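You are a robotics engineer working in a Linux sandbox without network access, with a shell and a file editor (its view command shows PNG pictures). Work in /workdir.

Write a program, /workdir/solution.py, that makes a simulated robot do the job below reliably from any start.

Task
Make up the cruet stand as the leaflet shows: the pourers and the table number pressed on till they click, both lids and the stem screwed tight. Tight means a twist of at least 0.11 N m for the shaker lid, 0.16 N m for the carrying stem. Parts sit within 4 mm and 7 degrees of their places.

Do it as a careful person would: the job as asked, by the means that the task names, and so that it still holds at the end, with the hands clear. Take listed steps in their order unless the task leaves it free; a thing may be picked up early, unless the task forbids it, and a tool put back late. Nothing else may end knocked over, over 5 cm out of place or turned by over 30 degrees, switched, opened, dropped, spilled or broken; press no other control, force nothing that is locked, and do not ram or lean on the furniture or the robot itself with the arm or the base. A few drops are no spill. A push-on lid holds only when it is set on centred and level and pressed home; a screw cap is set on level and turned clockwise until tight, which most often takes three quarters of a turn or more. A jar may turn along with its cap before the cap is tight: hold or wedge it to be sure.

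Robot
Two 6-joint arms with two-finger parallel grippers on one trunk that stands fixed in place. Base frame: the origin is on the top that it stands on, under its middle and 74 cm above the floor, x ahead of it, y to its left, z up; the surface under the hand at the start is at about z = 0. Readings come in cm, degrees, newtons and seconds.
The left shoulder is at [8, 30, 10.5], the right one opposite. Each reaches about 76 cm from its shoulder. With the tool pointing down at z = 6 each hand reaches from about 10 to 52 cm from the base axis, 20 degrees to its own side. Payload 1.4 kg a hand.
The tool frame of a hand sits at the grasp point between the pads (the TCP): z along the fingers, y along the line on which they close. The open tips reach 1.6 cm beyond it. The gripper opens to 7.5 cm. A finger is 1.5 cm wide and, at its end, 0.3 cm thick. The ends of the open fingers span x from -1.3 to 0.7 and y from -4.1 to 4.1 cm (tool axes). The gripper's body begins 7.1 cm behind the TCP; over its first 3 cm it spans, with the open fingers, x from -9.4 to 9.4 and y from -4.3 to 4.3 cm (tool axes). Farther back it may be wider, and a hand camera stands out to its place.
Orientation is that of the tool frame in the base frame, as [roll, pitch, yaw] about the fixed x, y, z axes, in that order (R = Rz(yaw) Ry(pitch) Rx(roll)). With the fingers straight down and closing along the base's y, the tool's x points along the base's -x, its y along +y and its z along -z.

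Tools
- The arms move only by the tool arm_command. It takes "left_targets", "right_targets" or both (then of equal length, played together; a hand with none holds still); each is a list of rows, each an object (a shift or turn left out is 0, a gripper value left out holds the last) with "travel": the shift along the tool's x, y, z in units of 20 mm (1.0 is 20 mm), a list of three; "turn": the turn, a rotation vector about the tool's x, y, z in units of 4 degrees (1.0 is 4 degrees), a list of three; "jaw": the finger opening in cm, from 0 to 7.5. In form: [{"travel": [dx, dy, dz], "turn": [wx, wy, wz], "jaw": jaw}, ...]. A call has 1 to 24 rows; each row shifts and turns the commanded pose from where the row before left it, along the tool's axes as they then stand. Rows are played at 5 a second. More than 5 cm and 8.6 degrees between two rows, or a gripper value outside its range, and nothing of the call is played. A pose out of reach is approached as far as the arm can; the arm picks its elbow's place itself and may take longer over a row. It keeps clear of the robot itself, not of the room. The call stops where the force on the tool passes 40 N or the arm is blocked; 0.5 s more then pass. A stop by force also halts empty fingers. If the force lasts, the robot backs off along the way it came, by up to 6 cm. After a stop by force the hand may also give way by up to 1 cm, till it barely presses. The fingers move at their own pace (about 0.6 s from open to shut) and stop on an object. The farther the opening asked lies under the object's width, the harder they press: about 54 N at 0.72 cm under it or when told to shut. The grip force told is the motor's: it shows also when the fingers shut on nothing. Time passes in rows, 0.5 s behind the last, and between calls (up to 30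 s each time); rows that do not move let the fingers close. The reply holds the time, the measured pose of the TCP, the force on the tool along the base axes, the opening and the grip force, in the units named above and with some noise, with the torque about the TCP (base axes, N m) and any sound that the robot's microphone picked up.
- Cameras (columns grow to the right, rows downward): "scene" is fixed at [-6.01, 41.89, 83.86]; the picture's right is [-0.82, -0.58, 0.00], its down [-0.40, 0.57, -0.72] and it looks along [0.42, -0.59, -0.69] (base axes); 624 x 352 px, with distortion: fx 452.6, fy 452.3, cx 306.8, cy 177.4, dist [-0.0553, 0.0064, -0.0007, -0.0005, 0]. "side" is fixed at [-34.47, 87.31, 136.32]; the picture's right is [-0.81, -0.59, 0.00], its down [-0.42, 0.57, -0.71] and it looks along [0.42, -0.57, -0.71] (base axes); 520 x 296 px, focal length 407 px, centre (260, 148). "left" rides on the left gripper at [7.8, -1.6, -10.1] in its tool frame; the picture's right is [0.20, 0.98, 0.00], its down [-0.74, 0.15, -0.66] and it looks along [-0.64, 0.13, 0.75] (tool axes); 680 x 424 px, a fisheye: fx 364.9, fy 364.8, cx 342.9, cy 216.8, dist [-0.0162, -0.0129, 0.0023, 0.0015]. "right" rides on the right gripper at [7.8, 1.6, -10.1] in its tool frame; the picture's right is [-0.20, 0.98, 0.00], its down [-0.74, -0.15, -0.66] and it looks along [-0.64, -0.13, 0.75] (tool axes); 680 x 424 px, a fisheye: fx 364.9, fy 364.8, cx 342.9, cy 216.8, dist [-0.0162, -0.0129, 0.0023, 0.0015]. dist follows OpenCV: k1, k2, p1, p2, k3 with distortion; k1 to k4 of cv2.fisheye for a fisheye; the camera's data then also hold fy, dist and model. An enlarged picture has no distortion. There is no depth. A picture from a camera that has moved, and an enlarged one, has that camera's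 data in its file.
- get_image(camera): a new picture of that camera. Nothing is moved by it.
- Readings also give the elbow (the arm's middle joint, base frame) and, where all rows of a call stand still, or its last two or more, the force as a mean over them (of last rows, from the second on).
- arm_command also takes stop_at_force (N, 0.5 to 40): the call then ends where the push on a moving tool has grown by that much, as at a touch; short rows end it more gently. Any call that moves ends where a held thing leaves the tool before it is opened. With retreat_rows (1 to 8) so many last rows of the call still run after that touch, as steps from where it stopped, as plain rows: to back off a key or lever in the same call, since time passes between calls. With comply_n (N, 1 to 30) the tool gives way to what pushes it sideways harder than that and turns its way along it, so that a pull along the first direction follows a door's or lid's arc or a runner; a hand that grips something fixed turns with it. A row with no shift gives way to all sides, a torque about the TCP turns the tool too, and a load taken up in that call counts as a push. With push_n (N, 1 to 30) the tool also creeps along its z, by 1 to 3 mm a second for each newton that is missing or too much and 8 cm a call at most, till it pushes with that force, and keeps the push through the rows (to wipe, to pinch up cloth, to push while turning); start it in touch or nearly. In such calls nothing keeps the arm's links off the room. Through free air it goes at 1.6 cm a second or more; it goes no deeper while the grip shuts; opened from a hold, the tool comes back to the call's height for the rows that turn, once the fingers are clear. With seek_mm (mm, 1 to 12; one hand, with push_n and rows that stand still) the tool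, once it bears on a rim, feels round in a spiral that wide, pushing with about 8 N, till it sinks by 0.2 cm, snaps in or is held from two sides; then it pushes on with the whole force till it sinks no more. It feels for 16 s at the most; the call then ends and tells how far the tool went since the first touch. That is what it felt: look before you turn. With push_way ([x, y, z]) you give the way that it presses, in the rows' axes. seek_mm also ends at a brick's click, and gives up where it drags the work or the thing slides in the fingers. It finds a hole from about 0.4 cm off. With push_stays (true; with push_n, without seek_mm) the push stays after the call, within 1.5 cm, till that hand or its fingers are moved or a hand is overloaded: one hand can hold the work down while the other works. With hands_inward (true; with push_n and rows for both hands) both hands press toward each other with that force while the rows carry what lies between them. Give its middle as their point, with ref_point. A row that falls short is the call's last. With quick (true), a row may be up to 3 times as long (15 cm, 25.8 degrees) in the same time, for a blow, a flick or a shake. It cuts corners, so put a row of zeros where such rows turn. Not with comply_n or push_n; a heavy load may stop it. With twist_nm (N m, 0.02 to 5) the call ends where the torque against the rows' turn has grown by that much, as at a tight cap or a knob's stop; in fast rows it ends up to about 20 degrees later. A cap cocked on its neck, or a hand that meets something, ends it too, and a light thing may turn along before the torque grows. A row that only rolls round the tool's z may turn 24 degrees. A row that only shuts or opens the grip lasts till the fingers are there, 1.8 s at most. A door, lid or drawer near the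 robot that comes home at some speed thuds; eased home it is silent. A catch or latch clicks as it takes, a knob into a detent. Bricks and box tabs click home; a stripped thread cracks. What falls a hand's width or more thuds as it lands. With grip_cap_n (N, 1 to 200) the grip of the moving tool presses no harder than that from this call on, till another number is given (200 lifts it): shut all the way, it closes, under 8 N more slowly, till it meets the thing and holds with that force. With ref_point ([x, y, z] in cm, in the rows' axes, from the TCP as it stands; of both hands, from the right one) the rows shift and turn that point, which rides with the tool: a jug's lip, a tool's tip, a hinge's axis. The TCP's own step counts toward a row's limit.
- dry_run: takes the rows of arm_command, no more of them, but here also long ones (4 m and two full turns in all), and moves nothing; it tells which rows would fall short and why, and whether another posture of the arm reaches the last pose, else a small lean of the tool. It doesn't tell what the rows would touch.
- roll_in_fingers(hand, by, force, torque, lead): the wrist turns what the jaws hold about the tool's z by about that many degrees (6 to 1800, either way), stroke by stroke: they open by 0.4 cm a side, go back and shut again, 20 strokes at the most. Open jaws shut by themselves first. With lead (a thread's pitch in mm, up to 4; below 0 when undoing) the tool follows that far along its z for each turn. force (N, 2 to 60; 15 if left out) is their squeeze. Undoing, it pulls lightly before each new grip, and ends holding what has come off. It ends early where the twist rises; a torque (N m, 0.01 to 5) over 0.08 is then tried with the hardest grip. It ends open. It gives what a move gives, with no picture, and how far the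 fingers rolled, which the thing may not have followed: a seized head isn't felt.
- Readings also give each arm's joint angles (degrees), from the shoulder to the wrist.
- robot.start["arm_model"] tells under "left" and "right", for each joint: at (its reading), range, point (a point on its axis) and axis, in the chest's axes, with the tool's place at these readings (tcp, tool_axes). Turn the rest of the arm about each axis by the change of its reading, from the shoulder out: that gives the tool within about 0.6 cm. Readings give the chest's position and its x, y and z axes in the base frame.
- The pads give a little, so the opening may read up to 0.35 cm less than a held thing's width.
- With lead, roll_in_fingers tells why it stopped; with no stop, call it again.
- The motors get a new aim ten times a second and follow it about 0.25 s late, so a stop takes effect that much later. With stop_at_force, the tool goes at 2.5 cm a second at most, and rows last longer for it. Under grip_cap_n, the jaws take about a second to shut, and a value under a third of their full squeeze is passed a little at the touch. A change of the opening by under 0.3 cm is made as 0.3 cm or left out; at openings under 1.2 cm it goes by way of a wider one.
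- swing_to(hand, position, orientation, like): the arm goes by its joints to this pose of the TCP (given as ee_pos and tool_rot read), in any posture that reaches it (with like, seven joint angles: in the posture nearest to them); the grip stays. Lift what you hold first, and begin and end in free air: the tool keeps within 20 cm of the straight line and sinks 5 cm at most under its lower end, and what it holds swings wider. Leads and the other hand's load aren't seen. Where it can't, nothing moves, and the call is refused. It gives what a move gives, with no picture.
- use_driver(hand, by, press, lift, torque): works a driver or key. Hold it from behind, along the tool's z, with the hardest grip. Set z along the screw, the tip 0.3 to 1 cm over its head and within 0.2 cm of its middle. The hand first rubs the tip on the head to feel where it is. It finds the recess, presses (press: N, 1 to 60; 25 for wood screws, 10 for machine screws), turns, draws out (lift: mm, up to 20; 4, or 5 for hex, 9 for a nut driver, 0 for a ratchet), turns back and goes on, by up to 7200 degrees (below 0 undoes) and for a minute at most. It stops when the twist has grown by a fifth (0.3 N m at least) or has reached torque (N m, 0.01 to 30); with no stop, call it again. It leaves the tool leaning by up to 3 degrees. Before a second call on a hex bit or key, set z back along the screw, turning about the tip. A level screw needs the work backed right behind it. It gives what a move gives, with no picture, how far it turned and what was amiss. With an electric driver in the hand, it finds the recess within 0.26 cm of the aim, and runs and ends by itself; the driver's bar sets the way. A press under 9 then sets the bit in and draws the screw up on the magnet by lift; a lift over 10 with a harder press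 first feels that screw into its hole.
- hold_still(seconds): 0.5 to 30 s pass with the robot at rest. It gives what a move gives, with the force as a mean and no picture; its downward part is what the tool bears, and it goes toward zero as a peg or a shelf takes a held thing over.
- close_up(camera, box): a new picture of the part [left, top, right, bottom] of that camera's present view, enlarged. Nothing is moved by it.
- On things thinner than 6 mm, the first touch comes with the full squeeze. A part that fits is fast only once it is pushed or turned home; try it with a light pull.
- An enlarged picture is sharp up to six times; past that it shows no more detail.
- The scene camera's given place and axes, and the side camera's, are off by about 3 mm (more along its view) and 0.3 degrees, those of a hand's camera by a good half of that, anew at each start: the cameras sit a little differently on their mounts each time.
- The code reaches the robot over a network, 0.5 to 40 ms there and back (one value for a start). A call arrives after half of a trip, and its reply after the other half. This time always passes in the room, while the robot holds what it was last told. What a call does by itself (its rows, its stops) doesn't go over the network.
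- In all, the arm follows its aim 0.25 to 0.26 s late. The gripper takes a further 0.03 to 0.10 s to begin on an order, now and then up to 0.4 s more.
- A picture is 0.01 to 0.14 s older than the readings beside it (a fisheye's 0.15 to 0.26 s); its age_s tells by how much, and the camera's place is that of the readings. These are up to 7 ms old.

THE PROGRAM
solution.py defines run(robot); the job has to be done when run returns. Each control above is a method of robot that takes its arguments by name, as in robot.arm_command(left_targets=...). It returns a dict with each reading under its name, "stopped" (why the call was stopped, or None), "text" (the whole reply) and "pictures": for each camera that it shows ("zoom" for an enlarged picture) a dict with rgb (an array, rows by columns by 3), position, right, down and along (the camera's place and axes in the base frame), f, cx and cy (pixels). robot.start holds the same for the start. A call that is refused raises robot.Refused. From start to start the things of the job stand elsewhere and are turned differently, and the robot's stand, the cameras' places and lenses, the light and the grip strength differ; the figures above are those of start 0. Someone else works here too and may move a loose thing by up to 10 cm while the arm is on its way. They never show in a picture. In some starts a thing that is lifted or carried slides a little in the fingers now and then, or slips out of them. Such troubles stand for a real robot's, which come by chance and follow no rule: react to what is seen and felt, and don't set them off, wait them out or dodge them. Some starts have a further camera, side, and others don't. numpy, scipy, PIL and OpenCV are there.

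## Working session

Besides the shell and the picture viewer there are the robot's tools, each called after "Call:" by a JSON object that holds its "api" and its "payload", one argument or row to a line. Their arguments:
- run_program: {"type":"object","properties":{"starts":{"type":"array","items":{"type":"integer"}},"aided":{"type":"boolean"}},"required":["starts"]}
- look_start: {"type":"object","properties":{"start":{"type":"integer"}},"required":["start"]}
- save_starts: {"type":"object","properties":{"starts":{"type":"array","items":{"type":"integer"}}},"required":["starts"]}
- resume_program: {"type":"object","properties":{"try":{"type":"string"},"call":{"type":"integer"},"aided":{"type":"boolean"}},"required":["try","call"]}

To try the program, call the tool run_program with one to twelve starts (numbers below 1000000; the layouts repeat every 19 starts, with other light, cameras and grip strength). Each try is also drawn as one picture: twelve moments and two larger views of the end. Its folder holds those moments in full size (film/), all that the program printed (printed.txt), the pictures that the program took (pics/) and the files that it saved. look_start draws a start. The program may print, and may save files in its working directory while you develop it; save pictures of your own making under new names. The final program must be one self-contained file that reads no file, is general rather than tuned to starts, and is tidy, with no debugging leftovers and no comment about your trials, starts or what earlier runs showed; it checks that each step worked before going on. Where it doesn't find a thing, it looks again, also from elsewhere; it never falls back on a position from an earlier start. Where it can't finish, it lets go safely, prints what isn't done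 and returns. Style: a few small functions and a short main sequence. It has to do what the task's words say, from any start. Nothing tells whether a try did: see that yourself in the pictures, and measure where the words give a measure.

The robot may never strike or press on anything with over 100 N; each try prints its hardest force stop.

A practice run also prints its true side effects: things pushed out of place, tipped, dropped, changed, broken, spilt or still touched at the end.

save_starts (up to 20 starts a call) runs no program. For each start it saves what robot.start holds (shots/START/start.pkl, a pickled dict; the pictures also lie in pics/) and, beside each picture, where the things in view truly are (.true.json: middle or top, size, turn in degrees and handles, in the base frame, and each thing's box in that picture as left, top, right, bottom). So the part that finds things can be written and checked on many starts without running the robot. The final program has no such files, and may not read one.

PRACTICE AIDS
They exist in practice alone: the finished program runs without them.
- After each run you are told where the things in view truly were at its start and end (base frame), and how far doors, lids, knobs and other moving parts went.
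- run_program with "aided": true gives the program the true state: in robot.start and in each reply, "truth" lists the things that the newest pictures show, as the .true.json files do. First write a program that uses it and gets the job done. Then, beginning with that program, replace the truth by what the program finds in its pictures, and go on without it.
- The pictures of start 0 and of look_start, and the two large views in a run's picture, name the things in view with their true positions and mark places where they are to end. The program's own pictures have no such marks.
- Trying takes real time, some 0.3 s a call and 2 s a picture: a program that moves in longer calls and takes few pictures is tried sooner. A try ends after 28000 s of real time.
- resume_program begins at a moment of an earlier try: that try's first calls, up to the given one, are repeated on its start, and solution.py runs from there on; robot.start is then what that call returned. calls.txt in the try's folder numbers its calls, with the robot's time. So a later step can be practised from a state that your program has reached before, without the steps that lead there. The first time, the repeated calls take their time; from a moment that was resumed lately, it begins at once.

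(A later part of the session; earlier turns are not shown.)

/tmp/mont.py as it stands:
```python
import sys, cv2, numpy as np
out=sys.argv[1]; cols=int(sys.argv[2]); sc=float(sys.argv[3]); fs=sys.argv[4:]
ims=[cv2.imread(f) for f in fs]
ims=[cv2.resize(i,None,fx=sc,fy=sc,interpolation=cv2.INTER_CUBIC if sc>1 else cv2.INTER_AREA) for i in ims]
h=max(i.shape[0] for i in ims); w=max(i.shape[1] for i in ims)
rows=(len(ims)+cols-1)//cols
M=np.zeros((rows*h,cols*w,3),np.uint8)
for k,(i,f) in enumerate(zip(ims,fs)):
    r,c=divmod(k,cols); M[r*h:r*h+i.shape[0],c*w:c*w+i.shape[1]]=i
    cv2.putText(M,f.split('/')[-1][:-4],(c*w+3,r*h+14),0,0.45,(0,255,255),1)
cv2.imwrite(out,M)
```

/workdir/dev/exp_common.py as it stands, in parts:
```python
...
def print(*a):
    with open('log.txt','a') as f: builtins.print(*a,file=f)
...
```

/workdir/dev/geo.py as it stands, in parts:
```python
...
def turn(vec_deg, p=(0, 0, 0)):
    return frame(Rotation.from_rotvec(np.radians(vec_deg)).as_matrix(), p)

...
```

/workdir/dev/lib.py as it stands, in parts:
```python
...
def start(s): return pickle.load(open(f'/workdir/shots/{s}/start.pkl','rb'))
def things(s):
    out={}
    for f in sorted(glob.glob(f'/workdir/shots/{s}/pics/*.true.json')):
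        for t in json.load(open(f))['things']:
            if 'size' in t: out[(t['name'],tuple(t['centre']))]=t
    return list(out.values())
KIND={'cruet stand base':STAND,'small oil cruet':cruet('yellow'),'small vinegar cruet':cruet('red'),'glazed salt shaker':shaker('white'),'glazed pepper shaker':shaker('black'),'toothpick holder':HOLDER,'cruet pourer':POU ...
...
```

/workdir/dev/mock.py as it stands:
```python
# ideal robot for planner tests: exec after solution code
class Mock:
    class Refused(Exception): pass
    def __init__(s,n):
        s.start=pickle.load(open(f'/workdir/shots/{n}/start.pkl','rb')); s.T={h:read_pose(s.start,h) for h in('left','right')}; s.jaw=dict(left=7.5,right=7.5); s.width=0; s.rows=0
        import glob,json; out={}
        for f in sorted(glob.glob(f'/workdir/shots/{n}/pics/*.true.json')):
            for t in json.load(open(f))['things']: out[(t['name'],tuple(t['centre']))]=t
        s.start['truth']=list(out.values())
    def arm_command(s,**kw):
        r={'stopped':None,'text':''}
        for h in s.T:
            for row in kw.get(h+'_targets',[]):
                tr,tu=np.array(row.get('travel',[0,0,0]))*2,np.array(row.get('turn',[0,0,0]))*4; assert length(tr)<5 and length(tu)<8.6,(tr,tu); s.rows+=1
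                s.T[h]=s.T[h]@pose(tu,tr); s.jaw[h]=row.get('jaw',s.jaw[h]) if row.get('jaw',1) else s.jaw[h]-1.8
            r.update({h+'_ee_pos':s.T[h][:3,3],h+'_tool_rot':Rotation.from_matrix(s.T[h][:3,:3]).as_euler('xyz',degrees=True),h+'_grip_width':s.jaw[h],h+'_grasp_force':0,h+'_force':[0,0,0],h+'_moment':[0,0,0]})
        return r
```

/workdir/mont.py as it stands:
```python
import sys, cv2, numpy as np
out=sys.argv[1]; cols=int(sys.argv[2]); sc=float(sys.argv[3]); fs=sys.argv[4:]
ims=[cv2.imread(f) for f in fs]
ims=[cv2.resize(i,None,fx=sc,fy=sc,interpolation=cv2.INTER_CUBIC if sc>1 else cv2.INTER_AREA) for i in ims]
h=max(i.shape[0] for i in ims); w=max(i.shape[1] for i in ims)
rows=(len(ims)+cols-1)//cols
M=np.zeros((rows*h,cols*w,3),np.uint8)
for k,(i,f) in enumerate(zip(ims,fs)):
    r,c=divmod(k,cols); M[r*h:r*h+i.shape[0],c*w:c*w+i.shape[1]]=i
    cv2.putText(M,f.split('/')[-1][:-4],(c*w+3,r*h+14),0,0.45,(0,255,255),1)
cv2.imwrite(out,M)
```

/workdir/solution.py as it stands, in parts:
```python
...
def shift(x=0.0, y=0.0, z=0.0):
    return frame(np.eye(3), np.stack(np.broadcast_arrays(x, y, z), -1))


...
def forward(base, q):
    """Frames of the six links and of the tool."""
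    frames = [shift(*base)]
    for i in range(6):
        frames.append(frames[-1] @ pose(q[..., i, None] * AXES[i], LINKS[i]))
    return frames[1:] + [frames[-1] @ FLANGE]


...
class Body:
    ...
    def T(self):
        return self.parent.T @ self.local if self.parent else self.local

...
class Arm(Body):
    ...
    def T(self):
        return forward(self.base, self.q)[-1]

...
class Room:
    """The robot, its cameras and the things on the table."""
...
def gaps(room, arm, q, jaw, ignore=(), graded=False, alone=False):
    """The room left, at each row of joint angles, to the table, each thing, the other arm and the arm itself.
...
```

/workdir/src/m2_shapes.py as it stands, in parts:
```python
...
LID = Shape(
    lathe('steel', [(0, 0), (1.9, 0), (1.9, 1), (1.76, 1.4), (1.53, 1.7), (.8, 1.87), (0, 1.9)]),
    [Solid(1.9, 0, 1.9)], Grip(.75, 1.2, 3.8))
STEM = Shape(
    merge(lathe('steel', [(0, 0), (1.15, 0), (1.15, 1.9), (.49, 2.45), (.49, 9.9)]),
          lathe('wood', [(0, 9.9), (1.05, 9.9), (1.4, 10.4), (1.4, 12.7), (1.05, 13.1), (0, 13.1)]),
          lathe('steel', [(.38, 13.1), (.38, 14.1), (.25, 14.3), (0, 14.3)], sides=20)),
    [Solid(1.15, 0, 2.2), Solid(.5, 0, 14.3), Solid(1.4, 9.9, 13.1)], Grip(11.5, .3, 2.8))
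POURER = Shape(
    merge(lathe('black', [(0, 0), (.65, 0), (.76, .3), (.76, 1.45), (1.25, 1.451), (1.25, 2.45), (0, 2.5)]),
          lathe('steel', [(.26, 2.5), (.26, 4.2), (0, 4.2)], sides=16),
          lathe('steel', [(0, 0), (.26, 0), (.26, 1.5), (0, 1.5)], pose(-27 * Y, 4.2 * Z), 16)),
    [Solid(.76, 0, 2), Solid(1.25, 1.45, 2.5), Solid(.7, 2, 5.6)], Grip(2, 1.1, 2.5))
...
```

```bash
cd /workdir; grep -v '\] look' runs/013_start4/log.txt | grep -v "call . {'grip" | cut -c1-210 | head -70
```

```text
[0|0] PLAN oil 1.0944585929428297 left 40 -59.999999999999986 -45.16367356901734
[5|11]   hover oil [ 0.07  0.09 -0.01] tilt 0/0 miss [ 0.22  0.36  0.17  0.18 -0.16  0.07] sd [0.13 0.14 0.19 0.05 0.07 0.04]
[7|14]   hover oil [ 0.08  0.08 -0.01] tilt 0/0 miss [ 0.01 -0.08 -0.19 -0.11  0.07 -0.08] sd [0.12 0.13 0.19 0.05 0.06 0.03]
[9|18]   gripped oil 4.61 58.8 [ 0.08  0.08 -0.01] tilt 0/0
[22|37]   align oil [-0.05 -0.02  0.01] tilt 1/1 | [-0.   -0.07 -0.03] tilt 0/0 off [-0.09 -0.01  0.04] tilt 0.6 sd [0.19 0.2  0.24 0.03 0.03 0.03]
[26|40]   align oil [-0.06 -0.08  0.06] tilt 0/0 | [-0.   -0.07 -0.03] tilt 0/0 off [0.16 0.12 0.69] tilt 0.4 sd [0.15 0.16 0.24 0.03 0.03 0.02]
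[30|44]   align oil [-0.02 -0.11  0.  ] tilt 0/0 | [-0.   -0.08 -0.03] tilt 0/0 off [ 0.   -0.05  0.73] tilt 0.3 sd [0.13 0.15 0.24 0.03 0.03 0.02]
[30|44]   ## over [41.0, -16.3, 8.5] -75 0 | [38.0, -22.5, 1.3] -90 0 |
[31|47]   ## down [-0.3, 1.1, 1.8] [0.02, 0.04, -0.05] z 7.27 lag -0.1 [41.0, -16.4, 7.5] -75 1 | [38.0, -22.5, 1.3] -90 0 |
[37|52]   ## done [41.1, -16.4, 6.2] -76 0 | [38.0, -22.5, 1.3] -90 0 |
[37|52] [-0.06 -0.06  0.11] tilt 0/0
[37|52] PLAN first pourer 1.689300310267617 right 30 2.832042384096766 23.37957342278041
[45|74]   hover first pourer [ 0.01  0.15 -0.01] tilt 1/0 miss [-0.29 -0.37  0.5  -0.02 -0.07 -0.21] sd [0.44 0.48 2.91 0.06 0.04 0.04]
[47|77]   gripped first pourer 2.14 59.6 [ 0.01  0.15 -0.01] tilt 1/0
[61|96]   align first pourer [-0.   -0.17  0.06] tilt 0/2 | [-0.05 -0.07  0.1 ] tilt 0/0 off [-0.05  0.1   0.66] tilt 0.2 sd [0.31 0.36 1.71 0.03 0.04 0.03]
[65|100]   align first pourer [ 0.05 -0.12 -0.01] tilt 1/2 | [-0.04 -0.07  0.09] tilt 0/0 off [-0.03  0.03  0.7 ] tilt 0.4 sd [0.26 0.3  1.57 0.03 0.03 0.03]
[65|100]   ## over [41.0, -16.3, 15.1] -69 2 | [41.1, -16.4, 6.2] -76 0 |
[66|103]   ## down [0.8, 0.6, 2.8] [-0.02, -0.02, 0.0] z 13.32 lag 0.0 [41.2, -16.3, 13.2] -69 2 | [41.1, -16.3, 6.2] -76 1 |
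[67|104]   ## pushed 4 [0.2, -0.1, 2.9] [0.02, -0.06, 0.03] z 13.24 lag 0.1 [41.1, -16.4, 13.2] -69 2 | [41.1, -16.4, 6.2] -76 0 |
[68|106]   ## pushed 8 [0.0, 1.2, 8.3] [0.03, -0.05, 0.01] z 13.15 lag -0.0 [41.1, -16.4, 13.1] -69 1 | [41.1, -16.4, 6.2] -76 0 |
[69|108]   ## pushed 12 [-1.3, 0.5, 11.1] [0.0, -0.07, 0.0] z 13.09 lag -0.0 [41.1, -16.4, 13.1] -69 1 | [41.1, -16.4, 6.2] -76 0 |
[70|109]   call r {} pos [40.57, -16.79, 12.9] F [-1.4, 0.3, 13.4] M [0.17, -0.3, -0.01] {'heard': 'snap'}
[70|109]   ## pushed 16 [-1.4, 0.3, 13.4] [0.17, -0.3, -0.01] z 12.90 lag 0.2 [41.1, -16.3, 13.0] -69 1 | [41.1, -16.4, 6.2] -76 0 |
[71|111]   ## pushed 20 [0.1, 0.9, 17.9] [0.04, -0.18, -0.01] z 12.82 lag -0.0 [41.1, -16.4, 13.0] -69 0 | [41.1, -16.4, 6.2] -76 0 |
[72|112]   ## pushed 24 [0.0, 0.6, 20.2] [-0.08, -0.23, -0.04] z 12.27 lag 0.1 [41.1, -16.4, 13.0] -69 0 | [41.1, -16.4, 6.2] -76 0 |
[73|114]   ## pushed 28 [1.2, 1.0, 27.1] [-0.2, -0.1, -0.02] z 12.18 lag -0.1 [41.0, -16.4, 13.0] -69 0 | [41.1, -16.4, 6.2] -76 0 |
[74|115]   ## pushed 32 [0.1, 1.4, 31.3] [-0.25, -0.14, -0.03] z 12.11 lag 0.0 [41.0, -16.4, 13.0] -69 0 | [41.1, -16.4, 6.2] -76 0 |
[75|117]   ## pushed 36 [3.8, 1.0, 36.9] [-0.16, -0.13, -0.04] z 12.06 lag -0.2 [41.0, -16.4, 13.0] -69 0 | [41.1, -16.4, 6.2] -76 0 |
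[81|122]   ## done [41.1, -16.4, 13.0] -69 0 | [41.1, -16.4, 6.2] -76 0 |
[81|122] [ 0.02 -0.1   0.  ] tilt 2/0
[81|122] PLAN vinegar 0.8983836386702976 right 30 15.999999999999988 0.07472404019321542
[87|137]   hover vinegar [ 0.13 -0.06 -0.01] tilt 0/0 miss [-0.13 -0.15  0.17 -0.04 -0.2  -0.07] sd [0.12 0.14 0.19 0.04 0.03 0.04]
[89|141]   gripped vinegar 4.7 58.8 [ 0.13  0.04 -0.01] tilt 0/0
[103|160]   align vinegar [ 0.08 -0.21 -0.12] tilt 1/1 | [ 0.06 -0.14 -0.02] tilt 0/0 off [-0.06  0.24  1.31] tilt 1.3 sd [0.15 0.24 0.25 0.04 0.02 0.03]
[107|164]   align vinegar [ 0.09 -0.2  -0.07] tilt 0/1 | [ 0.06 -0.14 -0.02] tilt 0/0 off [0.03 0.02 0.76] tilt 0.1 sd [0.13 0.2  0.25 0.03 0.02 0.03]
[107|164]   ## over [41.0, -28.6, 8.6] 45 1 | [38.0, -22.5, 1.3] -90 0 |
[108|167]   ## down [0.4, 0.5, -0.7] [0.05, -0.02, -0.01] z 6.04 lag 0.1 [41.1, -28.7, 6.2] 45 1 | [38.0, -22.5, 1.3] -90 0 |
[114|172]   ## done [41.1, -28.8, 6.2] 45 0 | [38.0, -22.5, 1.3] -90 0 |
[114|172] [ 0.1  -0.13 -0.12] tilt 1/0
[114|172] PLAN second pourer 1.3109958904294199 right 25 22.740367414685444 4.893913611459071
[122|192]   hover second pourer [ 0.12  0.01 -0.08] tilt 1/0 miss [ 0.32 -0.07 -0.14  0.04 -0.26 -0.05] sd [0.36 0.28 2.98 0.04 0.03 0.03]
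[124|195]   hover second pourer [ 0.12  0.   -0.08] tilt 1/0 miss [ 0.27  0.08  0.4   0.04 -0.05  0.12] sd [0.33 0.28 2.66 0.04 0.03 0.03]
[126|199]   gripped second pourer 2.24 59.1 [-0.08  0.1  -0.08] tilt 1/0
[140|220]   align second pourer [ 0.12 -0.17  0.04] tilt 1/1 | [ 0.13 -0.13 -0.13] tilt 1/0 off [ 0.08 -0.25  0.76] tilt 0.8 sd [0.31 0.47 1.7  0.05 0.03 0.04]
[144|223]   align second pourer [ 0.1  -0.16 -0.02] tilt 1/1 | [ 0.14 -0.14 -0.11] tilt 1/0 off [0.02 0.   0.69] tilt 0.1 sd [0.27 0.41 1.54 0.05 0.03 0.04]
[144|223]   ## over [41.0, -28.7, 14.9] -106 1 | [41.1, -28.8, 6.2] 45 0 |
[145|226]   ## down [1.8, 0.4, 4.0] [0.04, 0.01, 0.04] z 13.00 lag 0.2 [41.1, -28.8, 13.2] -107 1 | [41.1, -28.8, 6.2] 45 0 |
[146|228]   ## pushed 4 [-0.9, 0.2, 2.7] [0.02, -0.06, 0.03] z 12.99 lag 0.2 [41.1, -28.8, 13.2] -107 1 | [41.1, -28.8, 6.2] 45 0 |
[147|229]   ## pushed 8 [-2.9, 1.1, 6.0] [0.05, -0.09, -0.05] z 12.90 lag 0.1 [41.1, -28.8, 13.1] -107 2 | [41.1, -28.8, 6.2] 45 0 |
[148|231]   ## pushed 12 [-0.4, -0.4, 11.0] [-0.01, 0.0, 0.0] z 12.83 lag 0.1 [41.0, -28.8, 13.1] -107 2 | [41.1, -28.8, 6.2] 45 0 |
[149|232]   call r {} pos [40.42, -28.86, 12.73] F [0.2, 0.4, 15.3] M [0.09, 0.14, -0.02] {'heard': 'snap'}
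[149|232]   ## pushed 16 [0.2, 0.4, 15.3] [0.09, 0.14, -0.02] z 12.73 lag 0.1 [40.9, -28.7, 13.1] -107 1 | [41.0, -28.7, 6.2] 45 1 |
[150|234]   ## pushed 20 [0.8, -0.6, 18.8] [0.11, 0.17, 0.0] z 12.66 lag 0.0 [40.9, -28.7, 13.1] -107 1 | [41.0, -28.7, 6.2] 45 1 |
[151|235]   ## pushed 24 [2.3, -0.5, 22.8] [0.05, 0.15, -0.05] z 12.32 lag 0.1 [41.0, -28.7, 13.0] -107 1 | [41.0, -28.8, 6.2] 45 1 |
[152|237]   ## pushed 28 [0.6, 0.2, 24.7] [0.02, 0.14, 0.01] z 12.06 lag -0.0 [40.9, -28.8, 13.0] -107 1 | [41.0, -28.8, 6.2] 45 1 |
[153|238]   ## pushed 32 [1.5, 0.8, 30.4] [-0.05, 0.17, -0.02] z 12.00 lag 0.2 [40.9, -28.8, 13.0] -107 1 | [41.0, -28.8, 6.2] 45 1 |
[154|240]   ## pushed 36 [-0.3, 1.0, 33.5] [-0.25, -0.02, -0.02] z 11.92 lag -0.0 [41.0, -28.8, 13.0] -107 0 | [41.0, -28.8, 6.2] 45 0 |
[160|244]   ## done [41.1, -28.8, 13.0] -107 0 | [41.1, -28.8, 6.2] 45 0 |
[160|244] [ 0.11 -0.12 -0.04] tilt 2/0
```

View /workdir/runs/013_start4/film.png

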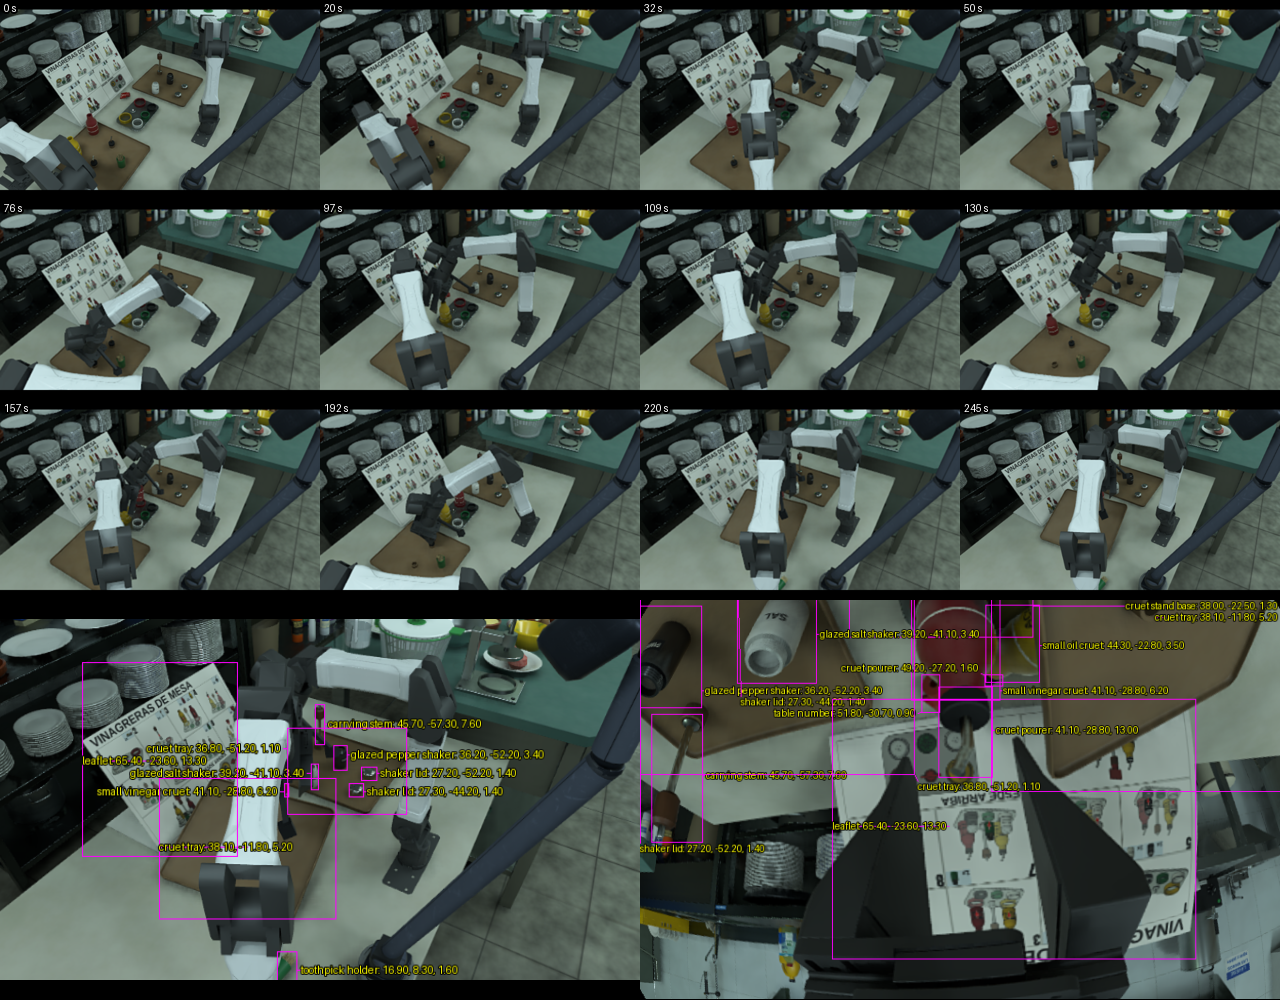

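```bash
cd /workdir; awk -F'[][|]' '$2>=121 && $2<=137' runs/013_start4/log.txt | cut -c1-230; sed -n 124,134p runs/013_start4/calls.txt; n=$(awk -F'[][|]' '$2>=123 && $2<=130' runs/013_start4/log.txt | grep look | awk '{printf "runs/013_start4/v%03d_%s.jpg ", $3, $4}'); echo $n; python mont.py tmp/m.png 2 1 $n
```

```text
[122|192] look 58 right |u|=3.8 stand:0.52/113 cruet_tray:0.74/98 oil:0.67/38 holder:0.40/26 first_pourer:0.64/41 second_pourer:0.55/71 leaflet:0.90/21 f:0.81/62 f:0.69/62
[122|192]   hover second pourer [ 0.12  0.01 -0.08] tilt 1/0 miss [ 0.32 -0.07 -0.14  0.04 -0.26 -0.05] sd [0.36 0.28 2.98 0.04 0.03 0.03]
[124|195] look 59 right |u|=3.3 stand:0.53/114 cruet_tray:0.77/98 oil:0.67/40 holder:0.38/28 first_pourer:0.60/43 second_pourer:0.51/71 leaflet:0.93/21 f:0.83/63 f:0.67/63
[124|195]   hover second pourer [ 0.12  0.   -0.08] tilt 1/0 miss [ 0.27  0.08  0.4   0.04 -0.05  0.12] sd [0.33 0.28 2.66 0.04 0.03 0.03]
[126|199]   gripped second pourer 2.24 59.1 [-0.08  0.1  -0.08] tilt 1/0
[128|201] look 60 right |u|=2.9 stand:0.51/129 cruet_tray:0.15/93 oil:0.62/44 holder:0.00/52 first_pourer:0.52/38 second_pourer:0.31/75 leaflet:0.77/21 f:0.68/54 f:0.53/72
[133|216] look 61 left |u|=3.1 stand:0.01/144 cruet_tray:0.03/43 shaker_tray:0.69/97 oil:0.02/34 vinegar:0.40/38 salt:0.71/27 pepper:0.60/24 stem:0.52/29 first_pourer:0.05/37 second_pourer:0.63/12 first_lid:0.49/13 second_lid:0.54
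[134|216] look 62 right |u|=3.6 stand:0.10/7 cruet_tray:0.00/23 shaker_tray:0.79/70 oil:0.00/43 vinegar:0.34/69 salt:0.83/42 pepper:0.72/17 stem:0.56/53 first_pourer:0.01/59 second_pourer:0.54/73 leaflet:0.55/100 f:0.82/55 f:0.53/
[135|216] look 63 left |u|=5.4 stand:0.00/4 shaker_tray:0.52/80 vinegar:0.16/92 salt:0.65/81 stem:0.40/50 second_pourer:0.63/39 leaflet:0.47/31 f:0.65/30 f:0.53/63
[136|216] look 64 scene |u|=1.6 shaker_tray:0.93/10 salt:0.60/52 pepper:0.74/17 f:0.71/34
124 195.0 s get_image
125 197.3 s arm_command
126 198.6 s arm_command
127 200.6 s arm_command
128 200.6 s get_image
129 206.4 s arm_command
130 208.9 s arm_command
131 214.3 s arm_command
132 216.1 s arm_command
133 216.1 s get_image
134 216.5 s get_image
runs/013_start4/v059_right.jpg runs/013_start4/v060_right.jpg
```

View /workdir/tmp/m.png

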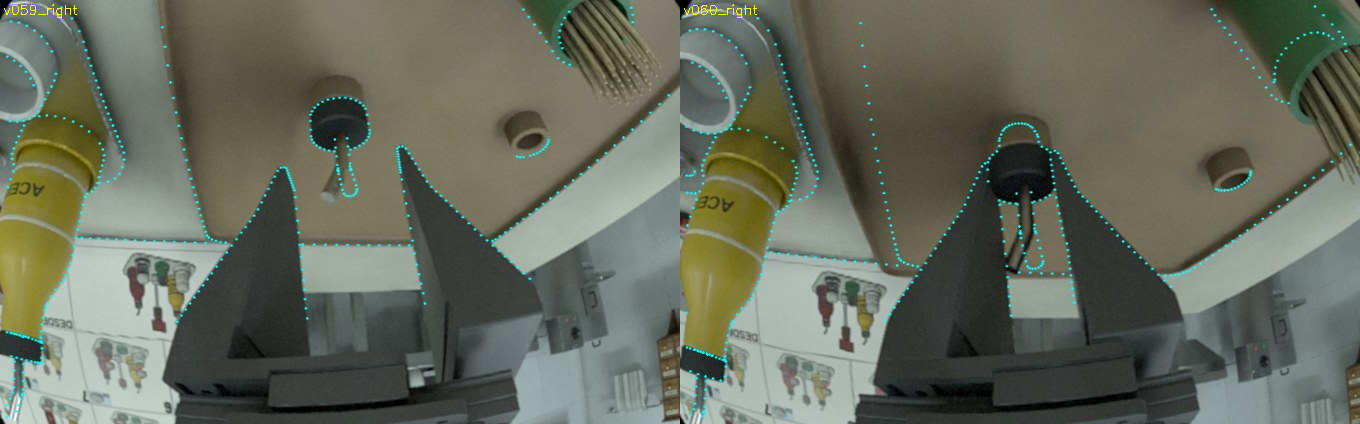

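```bash
cd /workdir; grep -v '\] look' runs/013_start6/log.txt | grep -E '##|heard|stopp' | grep -vE "open|pushed" | sed 's/  */ /g' | cut -c1-260 | tail -42
```

```text
[26|39] ## over [40.9, -22.6, 10.4] 15 0 | [38.0, -22.5, 1.3] -90 0 |
[27|42] ## down [2.3, 1.6, 1.1] [-0.05, 0.44, 0.01] z 14.58 lag -0.2 [41.0, -22.5, 9.0] 15 0 | [38.0, -22.5, 1.3] -90 0 |
[30|50] ## turned [-3.9, -1.8, 0.9] [0.32, -0.46, -0.02] z 14.31 lag 0.6 [41.1, -22.5, 9.0] -125 1 | [38.0, -22.5, 1.4] -90 1 |
[38|67] ## turned [-2.0, -1.5, 4.1] [0.15, -0.31, 0.0] z 14.38 lag 0.3 [41.0, -22.5, 8.9] 98 0 | [38.0, -22.5, 1.3] -90 0 |
[46|84] ## turned [-0.5, -0.9, 11.1] [0.1, -0.19, 0.02] z 13.79 lag 0.3 [41.0, -22.5, 8.8] -44 0 | [38.0, -22.5, 1.3] -90 0 |
[54|102] ## turned [-1.2, -0.2, 12.2] [0.03, -0.01, 0.02] z 14.07 lag -0.2 [41.0, -22.5, 8.8] 177 0 | [38.0, -22.5, 1.3] -90 0 |
[62|120] ## turned [-1.2, 0.2, 11.4] [-0.09, 0.22, -0.03] z 14.00 lag -0.3 [41.0, -22.5, 8.8] 40 0 | [38.0, -22.5, 1.3] -90 0 |
[70|138] ## turned [-0.9, 0.1, 11.6] [0.07, -0.06, 0.04] z 14.19 lag -0.6 [41.0, -22.5, 8.7] -100 0 | [38.0, -22.5, 1.3] -90 0 |
[78|156] ## turned [-2.5, -1.6, 11.9] [0.09, -0.22, 0.01] z 14.18 lag -0.2 [41.0, -22.5, 8.7] 123 0 | [38.0, -22.5, 1.3] -90 0 |
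[86|175] ## turned [-0.5, -1.0, 12.3] [0.22, -0.05, 0.04] z 14.03 lag 0.2 [41.0, -22.5, 8.7] -17 0 | [38.0, -22.5, 1.3] -90 0 |
[94|192] ## turned [-0.3, -0.2, 13.3] [0.17, -0.12, 0.08] z 14.23 lag 0.1 [41.0, -22.5, 8.6] -157 0 | [38.0, -22.5, 1.3] -90 0 |
[102|211] ## turned [-1.3, -0.3, 12.2] [0.13, -0.09, -0.03] z 14.11 lag -0.5 [41.0, -22.5, 8.6] 67 0 | [38.0, -22.5, 1.3] -90 0 |
[109|226] call r {'twist_nm': 0.25} pos [41.29, -21.99, 14.6] F [-0.2, 0.5, -0.4] M [0.08, -0.1, -0.02] {'stopped': 'stopped in row 9 (right hand): the torque grew by the amount asked; the commanded pose is now the measured one'}
[109|226] ## turned [-0.2, 0.5, -0.4] [0.08, -0.1, -0.02] z 14.60 lag -0.0 [41.0, -22.5, 8.6] 21 0 | [38.0, -22.5, 1.3] -90 0 |
[116|236] call r {'twist_nm': 0.25} pos [41.36, -21.83, 14.47] F [0.7, 1.4, -0.5] M [0.1, 0.04, -0.19] {'stopped': 'stopped in row 6 (right hand): the torque grew by the amount asked; the commanded pose is now the measured one'}
[116|236] ## turned [0.7, 1.4, -0.5] [0.1, 0.04, -0.19] z 14.47 lag -0.0 [41.0, -22.5, 8.6] 20 0 | [38.0, -22.5, 1.3] -90 0 |
[123|246] call r {'twist_nm': 0.4} pos [41.33, -21.83, 14.48] F [-0.2, -0.2, 0.1] M [0.05, -0.01, -0.24] {'stopped': 'stopped in row 3 (right hand): the torque grew by the amount asked; the commanded pose is now the measured one'}
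[123|246] ## turned [-0.2, -0.2, 0.1] [0.05, -0.01, -0.24] z 14.48 lag 0.0 [41.0, -22.5, 8.6] 16 0 | [38.0, -22.5, 1.3] -90 0 |
[130|257] call r {'twist_nm': 0.6} pos [41.39, -21.9, 14.55] F [0.4, 1.2, -0.2] M [0.11, -0.03, -0.1] {'stopped': 'stopped in row 10 (right hand): the torque grew by the amount asked; the commanded pose is now the measured one'}
[130|257] ## turned [0.4, 1.2, -0.2] [0.11, -0.03, -0.1] z 14.55 lag -0.0 [41.0, -22.5, 8.6] 15 0 | [38.0, -22.5, 1.3] -90 0 |
[137|272] call r {'twist_nm': 0.9} pos [41.49, -21.67, 14.45] F [1.8, -0.2, -0.5] M [0.15, 0.12, -0.05] {'stopped': 'stopped in row 17 (right hand): the torque grew by the amount asked; the commanded pose is now the measured one'}
[137|272] ## turned [1.8, -0.2, -0.5] [0.15, 0.12, -0.05] z 14.45 lag 0.0 [41.1, -22.4, 8.6] 16 0 | [38.1, -22.4, 1.3] -89 0 |
[146|299] ## turned [-0.6, -1.8, 8.6] [0.28, -0.21, 0.51] z 13.35 lag -2.8 [41.1, -22.4, 8.6] 16 0 | [38.1, -22.4, 1.3] -89 0 |
[155|329] ## turned [2.0, -0.5, 10.1] [0.24, -0.09, 0.51] z 13.51 lag -2.6 [41.1, -22.4, 8.6] 16 0 | [38.1, -22.4, 1.3] -89 0 |
[164|358] ## turned [0.0, -1.8, 9.8] [0.35, -0.23, 0.53] z 13.52 lag -2.3 [41.1, -22.4, 8.6] 16 0 | [38.1, -22.4, 1.3] -89 0 |
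[173|388] ## turned [-1.0, -0.7, 10.8] [0.15, -0.1, 0.49] z 13.51 lag -2.8 [41.1, -22.4, 8.6] 16 0 | [38.1, -22.4, 1.3] -89 0 |
[182|420] ## turned [-5.2, -2.5, 7.4] [0.43, -0.42, 0.46] z 13.58 lag -2.3 [41.1, -22.4, 8.6] 16 0 | [38.1, -22.4, 1.3] -89 0 |
[192|432] ## done [41.1, -22.4, 8.6] 16 0 | [38.1, -22.4, 1.3] -89 0 |
```

```bash
cd /workdir; grep -v '\] look' runs/013_start8/log.txt | grep -E '##|heard|stopp|PLAN|gripped' | sed 's/  */ /g' | cut -c1-280 | tail -34
```

```text
[0|0] PLAN salt 0.6844662901206078 right 20 -23.00000000000002 29.907970143662077
[7|14] gripped salt 3.69 56.8 [-0.04 -0.07 -0. ] tilt 0/0
[20|31] ## over [34.2, -16.3, 6.4] 30 1 | [38.0, -22.5, 1.3] -90 0 |
[21|34] ## down [0.6, -0.1, 4.2] [0.0, 0.12, 0.0] z 5.30 lag 0.0 [34.3, -16.3, 3.9] 30 1 | [38.0, -22.5, 1.3] -90 0 |
[27|39] ## done [34.3, -16.3, 3.9] 30 0 | [38.0, -22.5, 1.3] -90 0 |
[27|39] PLAN first lid 6.321527643831751 right 40 14.999999999999998 68.86383378199179
[34|52] gripped first lid 3.61 57.1 [ 0.04 0. -0.01] tilt 0/0
[58|77] ## over [34.2, -16.4, 8.5] -36 1 | [34.3, -16.3, 3.9] 30 0 |
[59|79] ## down [-0.3, 0.0, 2.6] [0.0, 0.13, -0.02] z 8.13 lag -0.1 [34.3, -16.4, 7.2] -36 0 | [34.3, -16.4, 3.9] 30 0 |
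[60|81] ## pushed 5 [0.1, 0.2, 5.6] [0.05, 0.05, 0.02] z 8.07 lag -0.3 [34.3, -16.4, 7.2] -36 0 | [34.3, -16.4, 3.9] 30 0 |
[61|83] ## turned [0.0, -0.5, 5.2] [0.06, 0.03, 0.03] z 7.98 lag -0.0 [34.2, -16.4, 7.2] -76 1 | [34.2, -16.4, 3.9] 28 0 |
[62|85] ## turned [-0.5, -0.8, 5.2] [0.05, 0.0, 0.04] z 7.91 lag 0.7 [34.2, -16.4, 7.2] -116 0 | [34.2, -16.4, 3.9] 27 0 |
[63|87] ## turned [-1.1, -1.3, 5.0] [0.01, -0.06, -0.01] z 7.93 lag -0.2 [34.3, -16.4, 7.2] -156 0 | [34.2, -16.4, 3.9] 27 0 |
[65|90] ## open [-0.3, -0.3, -0.4] [0.03, 0.0, 0.03] z 7.98 lag 0.2 [34.2, -16.4, 7.2] -156 0 | [34.2, -16.4, 3.9] 27 0 |
[69|98] ## pushed 15 [-2.6, 1.7, 12.3] [0.03, -0.21, 0.02] z 7.75 lag -2.3 [34.2, -16.4, 7.2] -157 0 | [34.2, -16.4, 3.9] 25 0 |
[70|100] ## turned [1.1, 1.1, 12.0] [0.04, -0.11, 0.05] z 7.52 lag -1.4 [34.2, -16.4, 7.1] 163 0 | [34.2, -16.4, 3.9] 25 0 |
[71|102] ## turned [1.8, -1.3, 14.4] [-0.06, -0.13, 0.07] z 7.51 lag 0.9 [34.2, -16.4, 7.1] 124 0 | [34.2, -16.4, 3.9] 25 0 |
[72|104] ## turned [0.7, -0.9, 14.6] [-0.16, 0.03, 0.04] z 7.59 lag -1.2 [34.1, -16.4, 7.1] 85 1 | [34.2, -16.4, 3.9] 24 0 |
[74|107] ## open [0.0, 1.7, 1.7] [-0.09, -0.02, 0.01] z 7.74 lag -0.1 [34.2, -16.4, 7.1] 85 0 | [34.2, -16.4, 3.9] 24 0 |
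[78|115] ## pushed 25 [-0.9, 1.7, 19.4] [0.17, -0.18, -0.07] z 7.20 lag -2.1 [34.2, -16.4, 7.1] 85 0 | [34.2, -16.4, 3.9] 24 0 |
[79|117] ## turned [1.6, 1.4, 19.8] [0.13, -0.22, 0.03] z 6.94 lag -1.0 [34.2, -16.4, 7.0] 45 0 | [34.2, -16.4, 3.9] 24 0 |
[80|119] ## turned [-0.9, -0.6, 21.3] [0.06, -0.34, 0.01] z 6.88 lag 1.3 [34.2, -16.4, 7.0] 5 0 | [34.2, -16.4, 3.9] 24 0 |
[81|121] ## turned [-1.7, -0.7, 25.1] [-0.23, -0.19, 0.0] z 7.07 lag -1.0 [34.2, -16.4, 7.0] -35 0 | [34.2, -16.4, 3.9] 23 0 |
[83|124] ## open [-1.0, -0.4, -0.3] [-0.04, 0.01, 0.0] z 7.69 lag -0.0 [34.2, -16.4, 7.0] -35 0 | [34.2, -16.4, 3.9] 23 0 |
[87|132] ## pushed 25 [-1.0, 2.8, 20.4] [0.14, -0.18, -0.05] z 7.17 lag -2.4 [34.3, -16.3, 7.0] -29 0 | [34.3, -16.3, 3.9] 29 0 |
[88|135] ## turned [-0.4, -0.1, 22.6] [0.11, -0.28, 0.02] z 6.88 lag -1.5 [34.3, -16.3, 7.0] -70 0 | [34.3, -16.3, 3.9] 29 0 |
[89|137] ## turned [-0.8, -0.6, 24.1] [-0.1, -0.3, -0.01] z 6.83 lag 0.7 [34.3, -16.3, 6.9] -111 0 | [34.3, -16.3, 3.9] 28 0 |
[90|139] ## turned [-0.5, 0.7, 26.3] [-0.23, -0.09, 0.01] z 6.91 lag -1.8 [34.3, -16.3, 6.9] -149 0 | [34.3, -16.3, 3.9] 28 0 |
[92|142] ## open [-0.1, -0.3, 0.4] [-0.05, -0.04, 0.02] z 7.59 lag -0.1 [34.3, -16.3, 6.9] -149 0 | [34.3, -16.3, 3.9] 28 0 |
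[96|150] ## pushed 25 [-1.1, 1.5, 21.8] [0.17, -0.12, 0.0] z 7.16 lag -2.1 [34.3, -16.3, 6.9] -146 0 | [34.3, -16.3, 3.9] 31 0 |
[97|153] ## turned [2.0, 0.2, 21.9] [0.12, -0.18, 0.07] z 6.86 lag -1.1 [34.3, -16.3, 6.9] 176 0 | [34.3, -16.3, 3.9] 31 0 |
[98|154] ## turned [1.7, 0.9, 22.8] [0.15, -0.31, 0.08] z 6.86 lag -35.6 [34.3, -16.3, 6.9] 175 0 | [34.3, -16.3, 3.9] 31 0 |
[99|154] ## turned [0.6, 0.2, 23.2] [0.15, -0.28, 0.07] z 6.86 lag -37.3 [34.3, -16.3, 6.9] 175 0 | [34.3, -16.3, 3.9] 31 0 |
```

```bash
cd /workdir; tail -8 runs/013_start8/log.txt | cut -c1-600; tail -5 runs/013_start8/calls.txt; awk -F'[][|]' '$2>=35 && $2<=58' runs/013_start8/log.txt | grep -v '\] look' | cut -c1-200
```

```text
[92|142]   ## open [-0.1, -0.3, 0.4] [-0.05, -0.04, 0.02] z 7.59 lag -0.1 [34.3, -16.3, 6.9] -149 0 | [34.3, -16.3, 3.9] 28 0 |
[96|150]   ## pushed 25 [-1.1, 1.5, 21.8] [0.17, -0.12, 0.0] z 7.16 lag -2.1 [34.3, -16.3, 6.9] -146 0 | [34.3, -16.3, 3.9] 31 0 |
[97|153]   call r {'twist_nm': 0.25} pos [32.9, -17.07, 6.86] F [2.0, 0.2, 21.9] M [0.12, -0.18, 0.07] {}
[97|153]   ## turned [2.0, 0.2, 21.9] [0.12, -0.18, 0.07] z 6.86 lag -1.1 [34.3, -16.3, 6.9] 176 0 | [34.3, -16.3, 3.9] 31 0 |
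[98|154]   call r {'twist_nm': 0.25} pos [32.88, -17.03, 6.86] F [1.7, 0.9, 22.8] M [0.15, -0.31, 0.08] {'right hand out of reach, approached as far as the arm can': "row 1 (row 1: the arm would meet the robot's body; short by 0.2 cm and 4.0 degrees)"}
[98|154]   ## turned [1.7, 0.9, 22.8] [0.15, -0.31, 0.08] z 6.86 lag -35.6 [34.3, -16.3, 6.9] 175 0 | [34.3, -16.3, 3.9] 31 0 |
[99|154]   call r {'twist_nm': 0.25} pos [32.89, -17.06, 6.86] F [0.6, 0.2, 23.2] M [0.15, -0.28, 0.07] {'right hand out of reach, approached as far as the arm can': "row 1 (row 1: the arm would meet the robot's body; short by 0.7 cm and 3.0 degrees)"}
[99|154]   ## turned [0.6, 0.2, 23.2] [0.15, -0.28, 0.07] z 6.86 lag -37.3 [34.3, -16.3, 6.9] 175 0 | [34.3, -16.3, 3.9] 31 0 |
95 148.4 s arm_command
96 149.9 s arm_command
97 152.8 s arm_command
98 153.5 s arm_command
99 154.2 s arm_command
[46|66]   align first lid [ 0.18 -0.02  0.06] tilt 0/1 | [ 0.2  -0.07 -0.04] tilt 0/0 off [0.16 0.03 0.75] tilt 0.3 sd [0.53 0.47 0.42 0.04 0.03 0.03]
[50|70]   align first lid [ 0.22  0.05 -0.03] tilt 1/1 | [ 0.2  -0.07 -0.03] tilt 0/0 off [-0.16 -0.06  0.85] tilt 0.4 sd [0.46 0.41 0.42 0.03 0.03 0.02]
[54|73]   align first lid [ 0.22  0.   -0.08] tilt 0/1 | [ 0.2  -0.07 -0.02] tilt 0/0 off [0.08 0.04 0.69] tilt 0.1 sd [0.42 0.37 0.42 0.03 0.03 0.02]
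[58|77]   align first lid [ 0.27 -0.04 -0.07] tilt 1/1 | [ 0.2  -0.07 -0.02] tilt 0/0 off [-0.07  0.06  0.59] tilt 0.4 sd [0.39 0.34 0.42 0.03 0.03 0.02]
[58|77]   ## over [34.2, -16.4, 8.5] -36 1 | [34.3, -16.3, 3.9] 30 0 |
```

```bash
cd /workdir
python mont.py tmp/m.png 3 0.8 $(for s in 2 15 18 12 13 16 17 3 14; do cp shots/$s/pics/000_scene.png tmp/s$s.png 2>/dev/null || cp shots/$s/pics/*scene.png tmp/s$s.png; echo tmp/s$s.png; done); python - <<'E'
exec(open('/workdir/dev/lib.py').read())
for s in range(19):
    d=start(s); print(s,d['left_ee_pos'],d['right_ee_pos'],np.round(d['pictures']['scene']['position']),'side' in d['pictures'], [(t['centre'],t['yaw'],t['tilt']) for t in things(s) if t['tilt']>5 and t['name'] in KIND])
E
```

```text
0 [39.93, 29.65, 10.9] [15.95, -54.23, 12.32] [-6. 42. 84.] True [([46.2, -7.2, 1.7], 49.0, 90), ([43.3, -43.3, 1.3], 104.0, 105)]
1 [39.78, 29.67, 11.53] [18.73, -63.13, 12.05] [-27.  41. 118.] True [([49.3, -16.7, 1.3], -6.0, 90), ([49.4, -25.4, 0.9], -137.0, 105)]
2 [39.63, 29.6, 11.22] [39.84, -29.68, 11.89] [108.  -3. 119.] True [([50.6, -16.7, 0.9], 6.0, 105)]
3 [39.46, 29.62, 11.53] [39.85, -29.62, 11.75] [ -3.  65. 113.] True [([50.1, 1.2, 1.3], -167.0, 90), ([47.0, -21.4, 1.3], -23.0, 105)]
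4 [39.66, 29.67, 11.22] [18.88, -62.97, 11.75] [-10.  42.  80.] True [([51.4, -30.4, 0.9], 117.0, 105)]
5 [39.88, 29.6, 10.26] [18.82, -63.05, 11.78] [-3. 40. 86.] True [([46.0, -7.6, 1.7], 162.0, 90), ([46.4, -41.2, 1.4], 139.0, 98)]
6 [39.7, 29.67, 10.92] [18.8, -62.88, 11.56] [-2. 33. 91.] True [([49.0, -41.0, 1.3], -166.0, 105)]
7 [39.23, 29.65, 11.44] [39.85, -29.63, 11.9] [-27.  65.  99.] True [([49.9, -5.8, 1.3], -143.0, 90), ([48.8, -21.9, 1.3], 160.0, 105)]
8 [39.68, 29.64, 11.22] [18.73, -63.08, 11.78] [-13.  31.  86.] True [([51.4, -39.2, 1.6], 66.0, 92)]
9 [39.72, 29.61, 11.26] [18.73, -62.95, 11.85] [-2. 40. 85.] True [([50.9, -11.6, 1.3], -74.0, 90), ([51.2, -44.1, 1.3], -25.0, 105)]
10 [39.53, 29.64, 11.55] [18.74, -62.96, 11.68] [-18.  41.  75.] True [([51.5, -9.1, 1.4], -103.0, 85), ([43.9, -37.9, 1.5], 117.0, 95)]
11 [39.76, 29.63, 11.18] [18.91, -62.97, 11.76] [-13.  40.  80.] True [([49.7, -13.0, 1.3], -60.0, 90), ([50.5, -24.0, 0.9], 154.0, 105)]
12 [39.76, 29.9, 10.5] [18.82, -62.79, 11.68] [51. 45. 85.] True [([50.6, -11.0, 1.3], -120.0, 90), ([47.4, -40.8, 1.3], 46.0, 105)]
13 [39.82, 29.63, 12.53] [15.87, -53.56, 12.24] [-31.  54. 110.] True [([49.9, -22.0, 0.9], -131.0, 105)]
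14 [30.72, 29.68, 12.08] [39.55, -29.6, 12.23] [ 5. 49. 82.] True [([44.7, 3.6, 1.3], 139.0, 90), ([45.7, -25.4, 1.3], -106.0, 105)]
15 [39.83, 29.65, 11.18] [39.85, -29.72, 11.9] [128.  11.  97.] True [([41.6, -43.1, 1.5], 116.0, 96)]
16 [39.76, 29.59, 11.5] [39.78, -29.69, 12.15] [-37.  75. 144.] True [([50.4, 4.5, 1.3], -5.0, 90), ([49.6, -8.1, 0.9], -18.0, 105)]
17 [39.94, 29.65, 11.14] [39.86, -29.68, 11.87] [-26.  91. 137.] True [([47.5, 16.2, 1.7], -95.0, 90), ([48.0, -19.2, 1.3], -72.0, 105)]
18 [39.58, 29.66, 11.43] [39.96, -29.7, 11.65] [151.  15. 129.] True [([50.9, -26.4, 0.9], 50.0, 105)]
```

View /workdir/tmp/m.png

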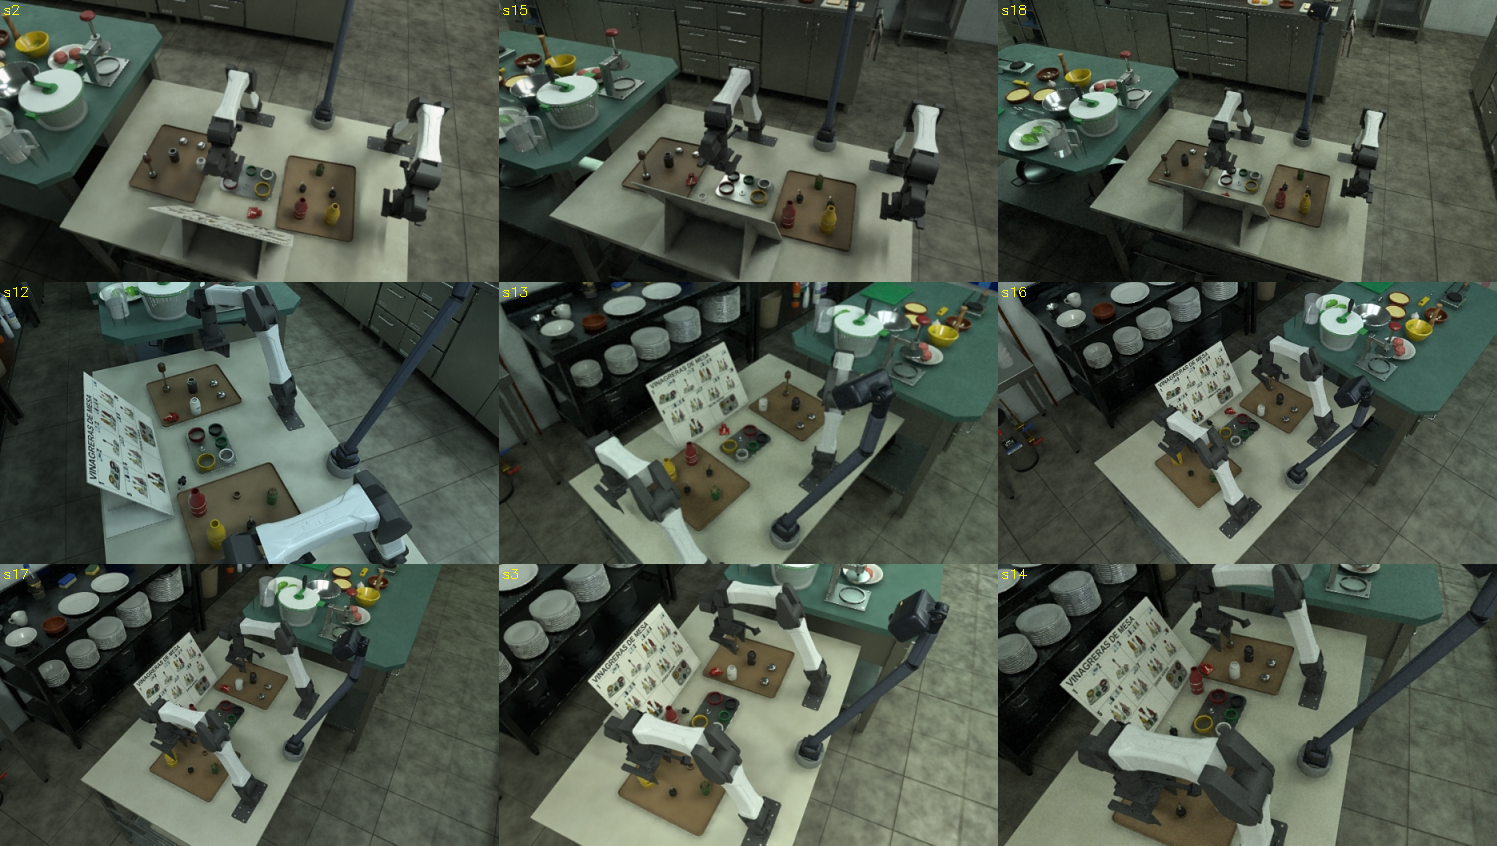

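```bash
cd /workdir/tmp; cat > g.py <<'E'
exec(open('../solution.py').read()); exec(open('../dev/mock.py').read())
m=Mock(3); room=Room(m); a=room.arms[0]; print(a.q)
for q in ([0,-25,5,80,0,0],[0,-20,0,82,0,0],[0,-15,-5,84,0,0],[0,-20,15,80,0,0],[0,-10,-5,84,0,0],[0,-30,20,82,0,0],[0,-20,15,70,0,0],[0,-10,5,82,0,0]):
    q=np.array(q,float); T=forward(a.base,q)[-1]; C=T@a.mount
    hit=lambda v:(lambda d:(C[:3,3]-d*C[2,3]/d[2])[0])(C[:3,:3]@v)
    print(q,'tcp',T[:3,3],'cam',C[:3,3],'x seen %.0f %.0f %.0f'%(hit([0,-.62,1]),hit([0,-.22,1]),hit([0,-.05,1])),'self %.1f'%gaps(room,a,q[None],7.5)[0,-1])
print((forward(a.base,np.linspace(a.q,[-20,-20,5,82,0,0],6))[-1]@shift(z=1.6))[:,:3,3])
E
python g.py
```

```text
[ -0.44  25.62 -14.36  80.55  -0.31  -0.44]
[  0. -25.   5.  80.   0.   0.] tcp [26.02 30.   25.43] cam [14.21 28.34 30.27] x seen 39 63 87 self 6.8
[  0. -20.   0.  82.   0.   0.] tcp [27.34 30.   26.04] cam [15.7  28.34 31.29] x seen 39 62 84 self 7.0
[  0. -15.  -5.  84.   0.   0.] tcp [28.72 30.   26.49] cam [17.27 28.34 32.14] x seen 40 62 82 self 7.3
[  0. -20.  15.  80.   0.   0.] tcp [24.82 30.   19.07] cam [14.67 28.34 26.8 ] x seen 27 40 50 self 4.8
[  0. -10.  -5.  84.   0.   0.] tcp [30.03 30.   24.62] cam [19.12 28.34 31.25] x seen 37 55 70 self 7.3
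[  0. -30.  20.  82.   0.   0.] tcp [21.13 30.   19.31] cam [10.58 28.34 26.5 ] x seen 24 38 49 self 3.3
[  0. -20.  15.  70.   0.   0.] tcp [29.02 30.   19.78] cam [17.68 28.34 25.63] x seen 35 52 67 self 7.0
[  0. -10.   5.  82.   0.   0.] tcp [28.42 30.   20.21] cam [18.54 28.34 28.28] x seen 30 43 53 self 6.3
[[39.41 29.61  9.93]
 [37.41 27.5  13.39]
 [34.91 25.72 16.37]
 [32.05 24.33 18.83]
 [28.96 23.35 20.76]
 [25.78 22.8  22.13]]
```

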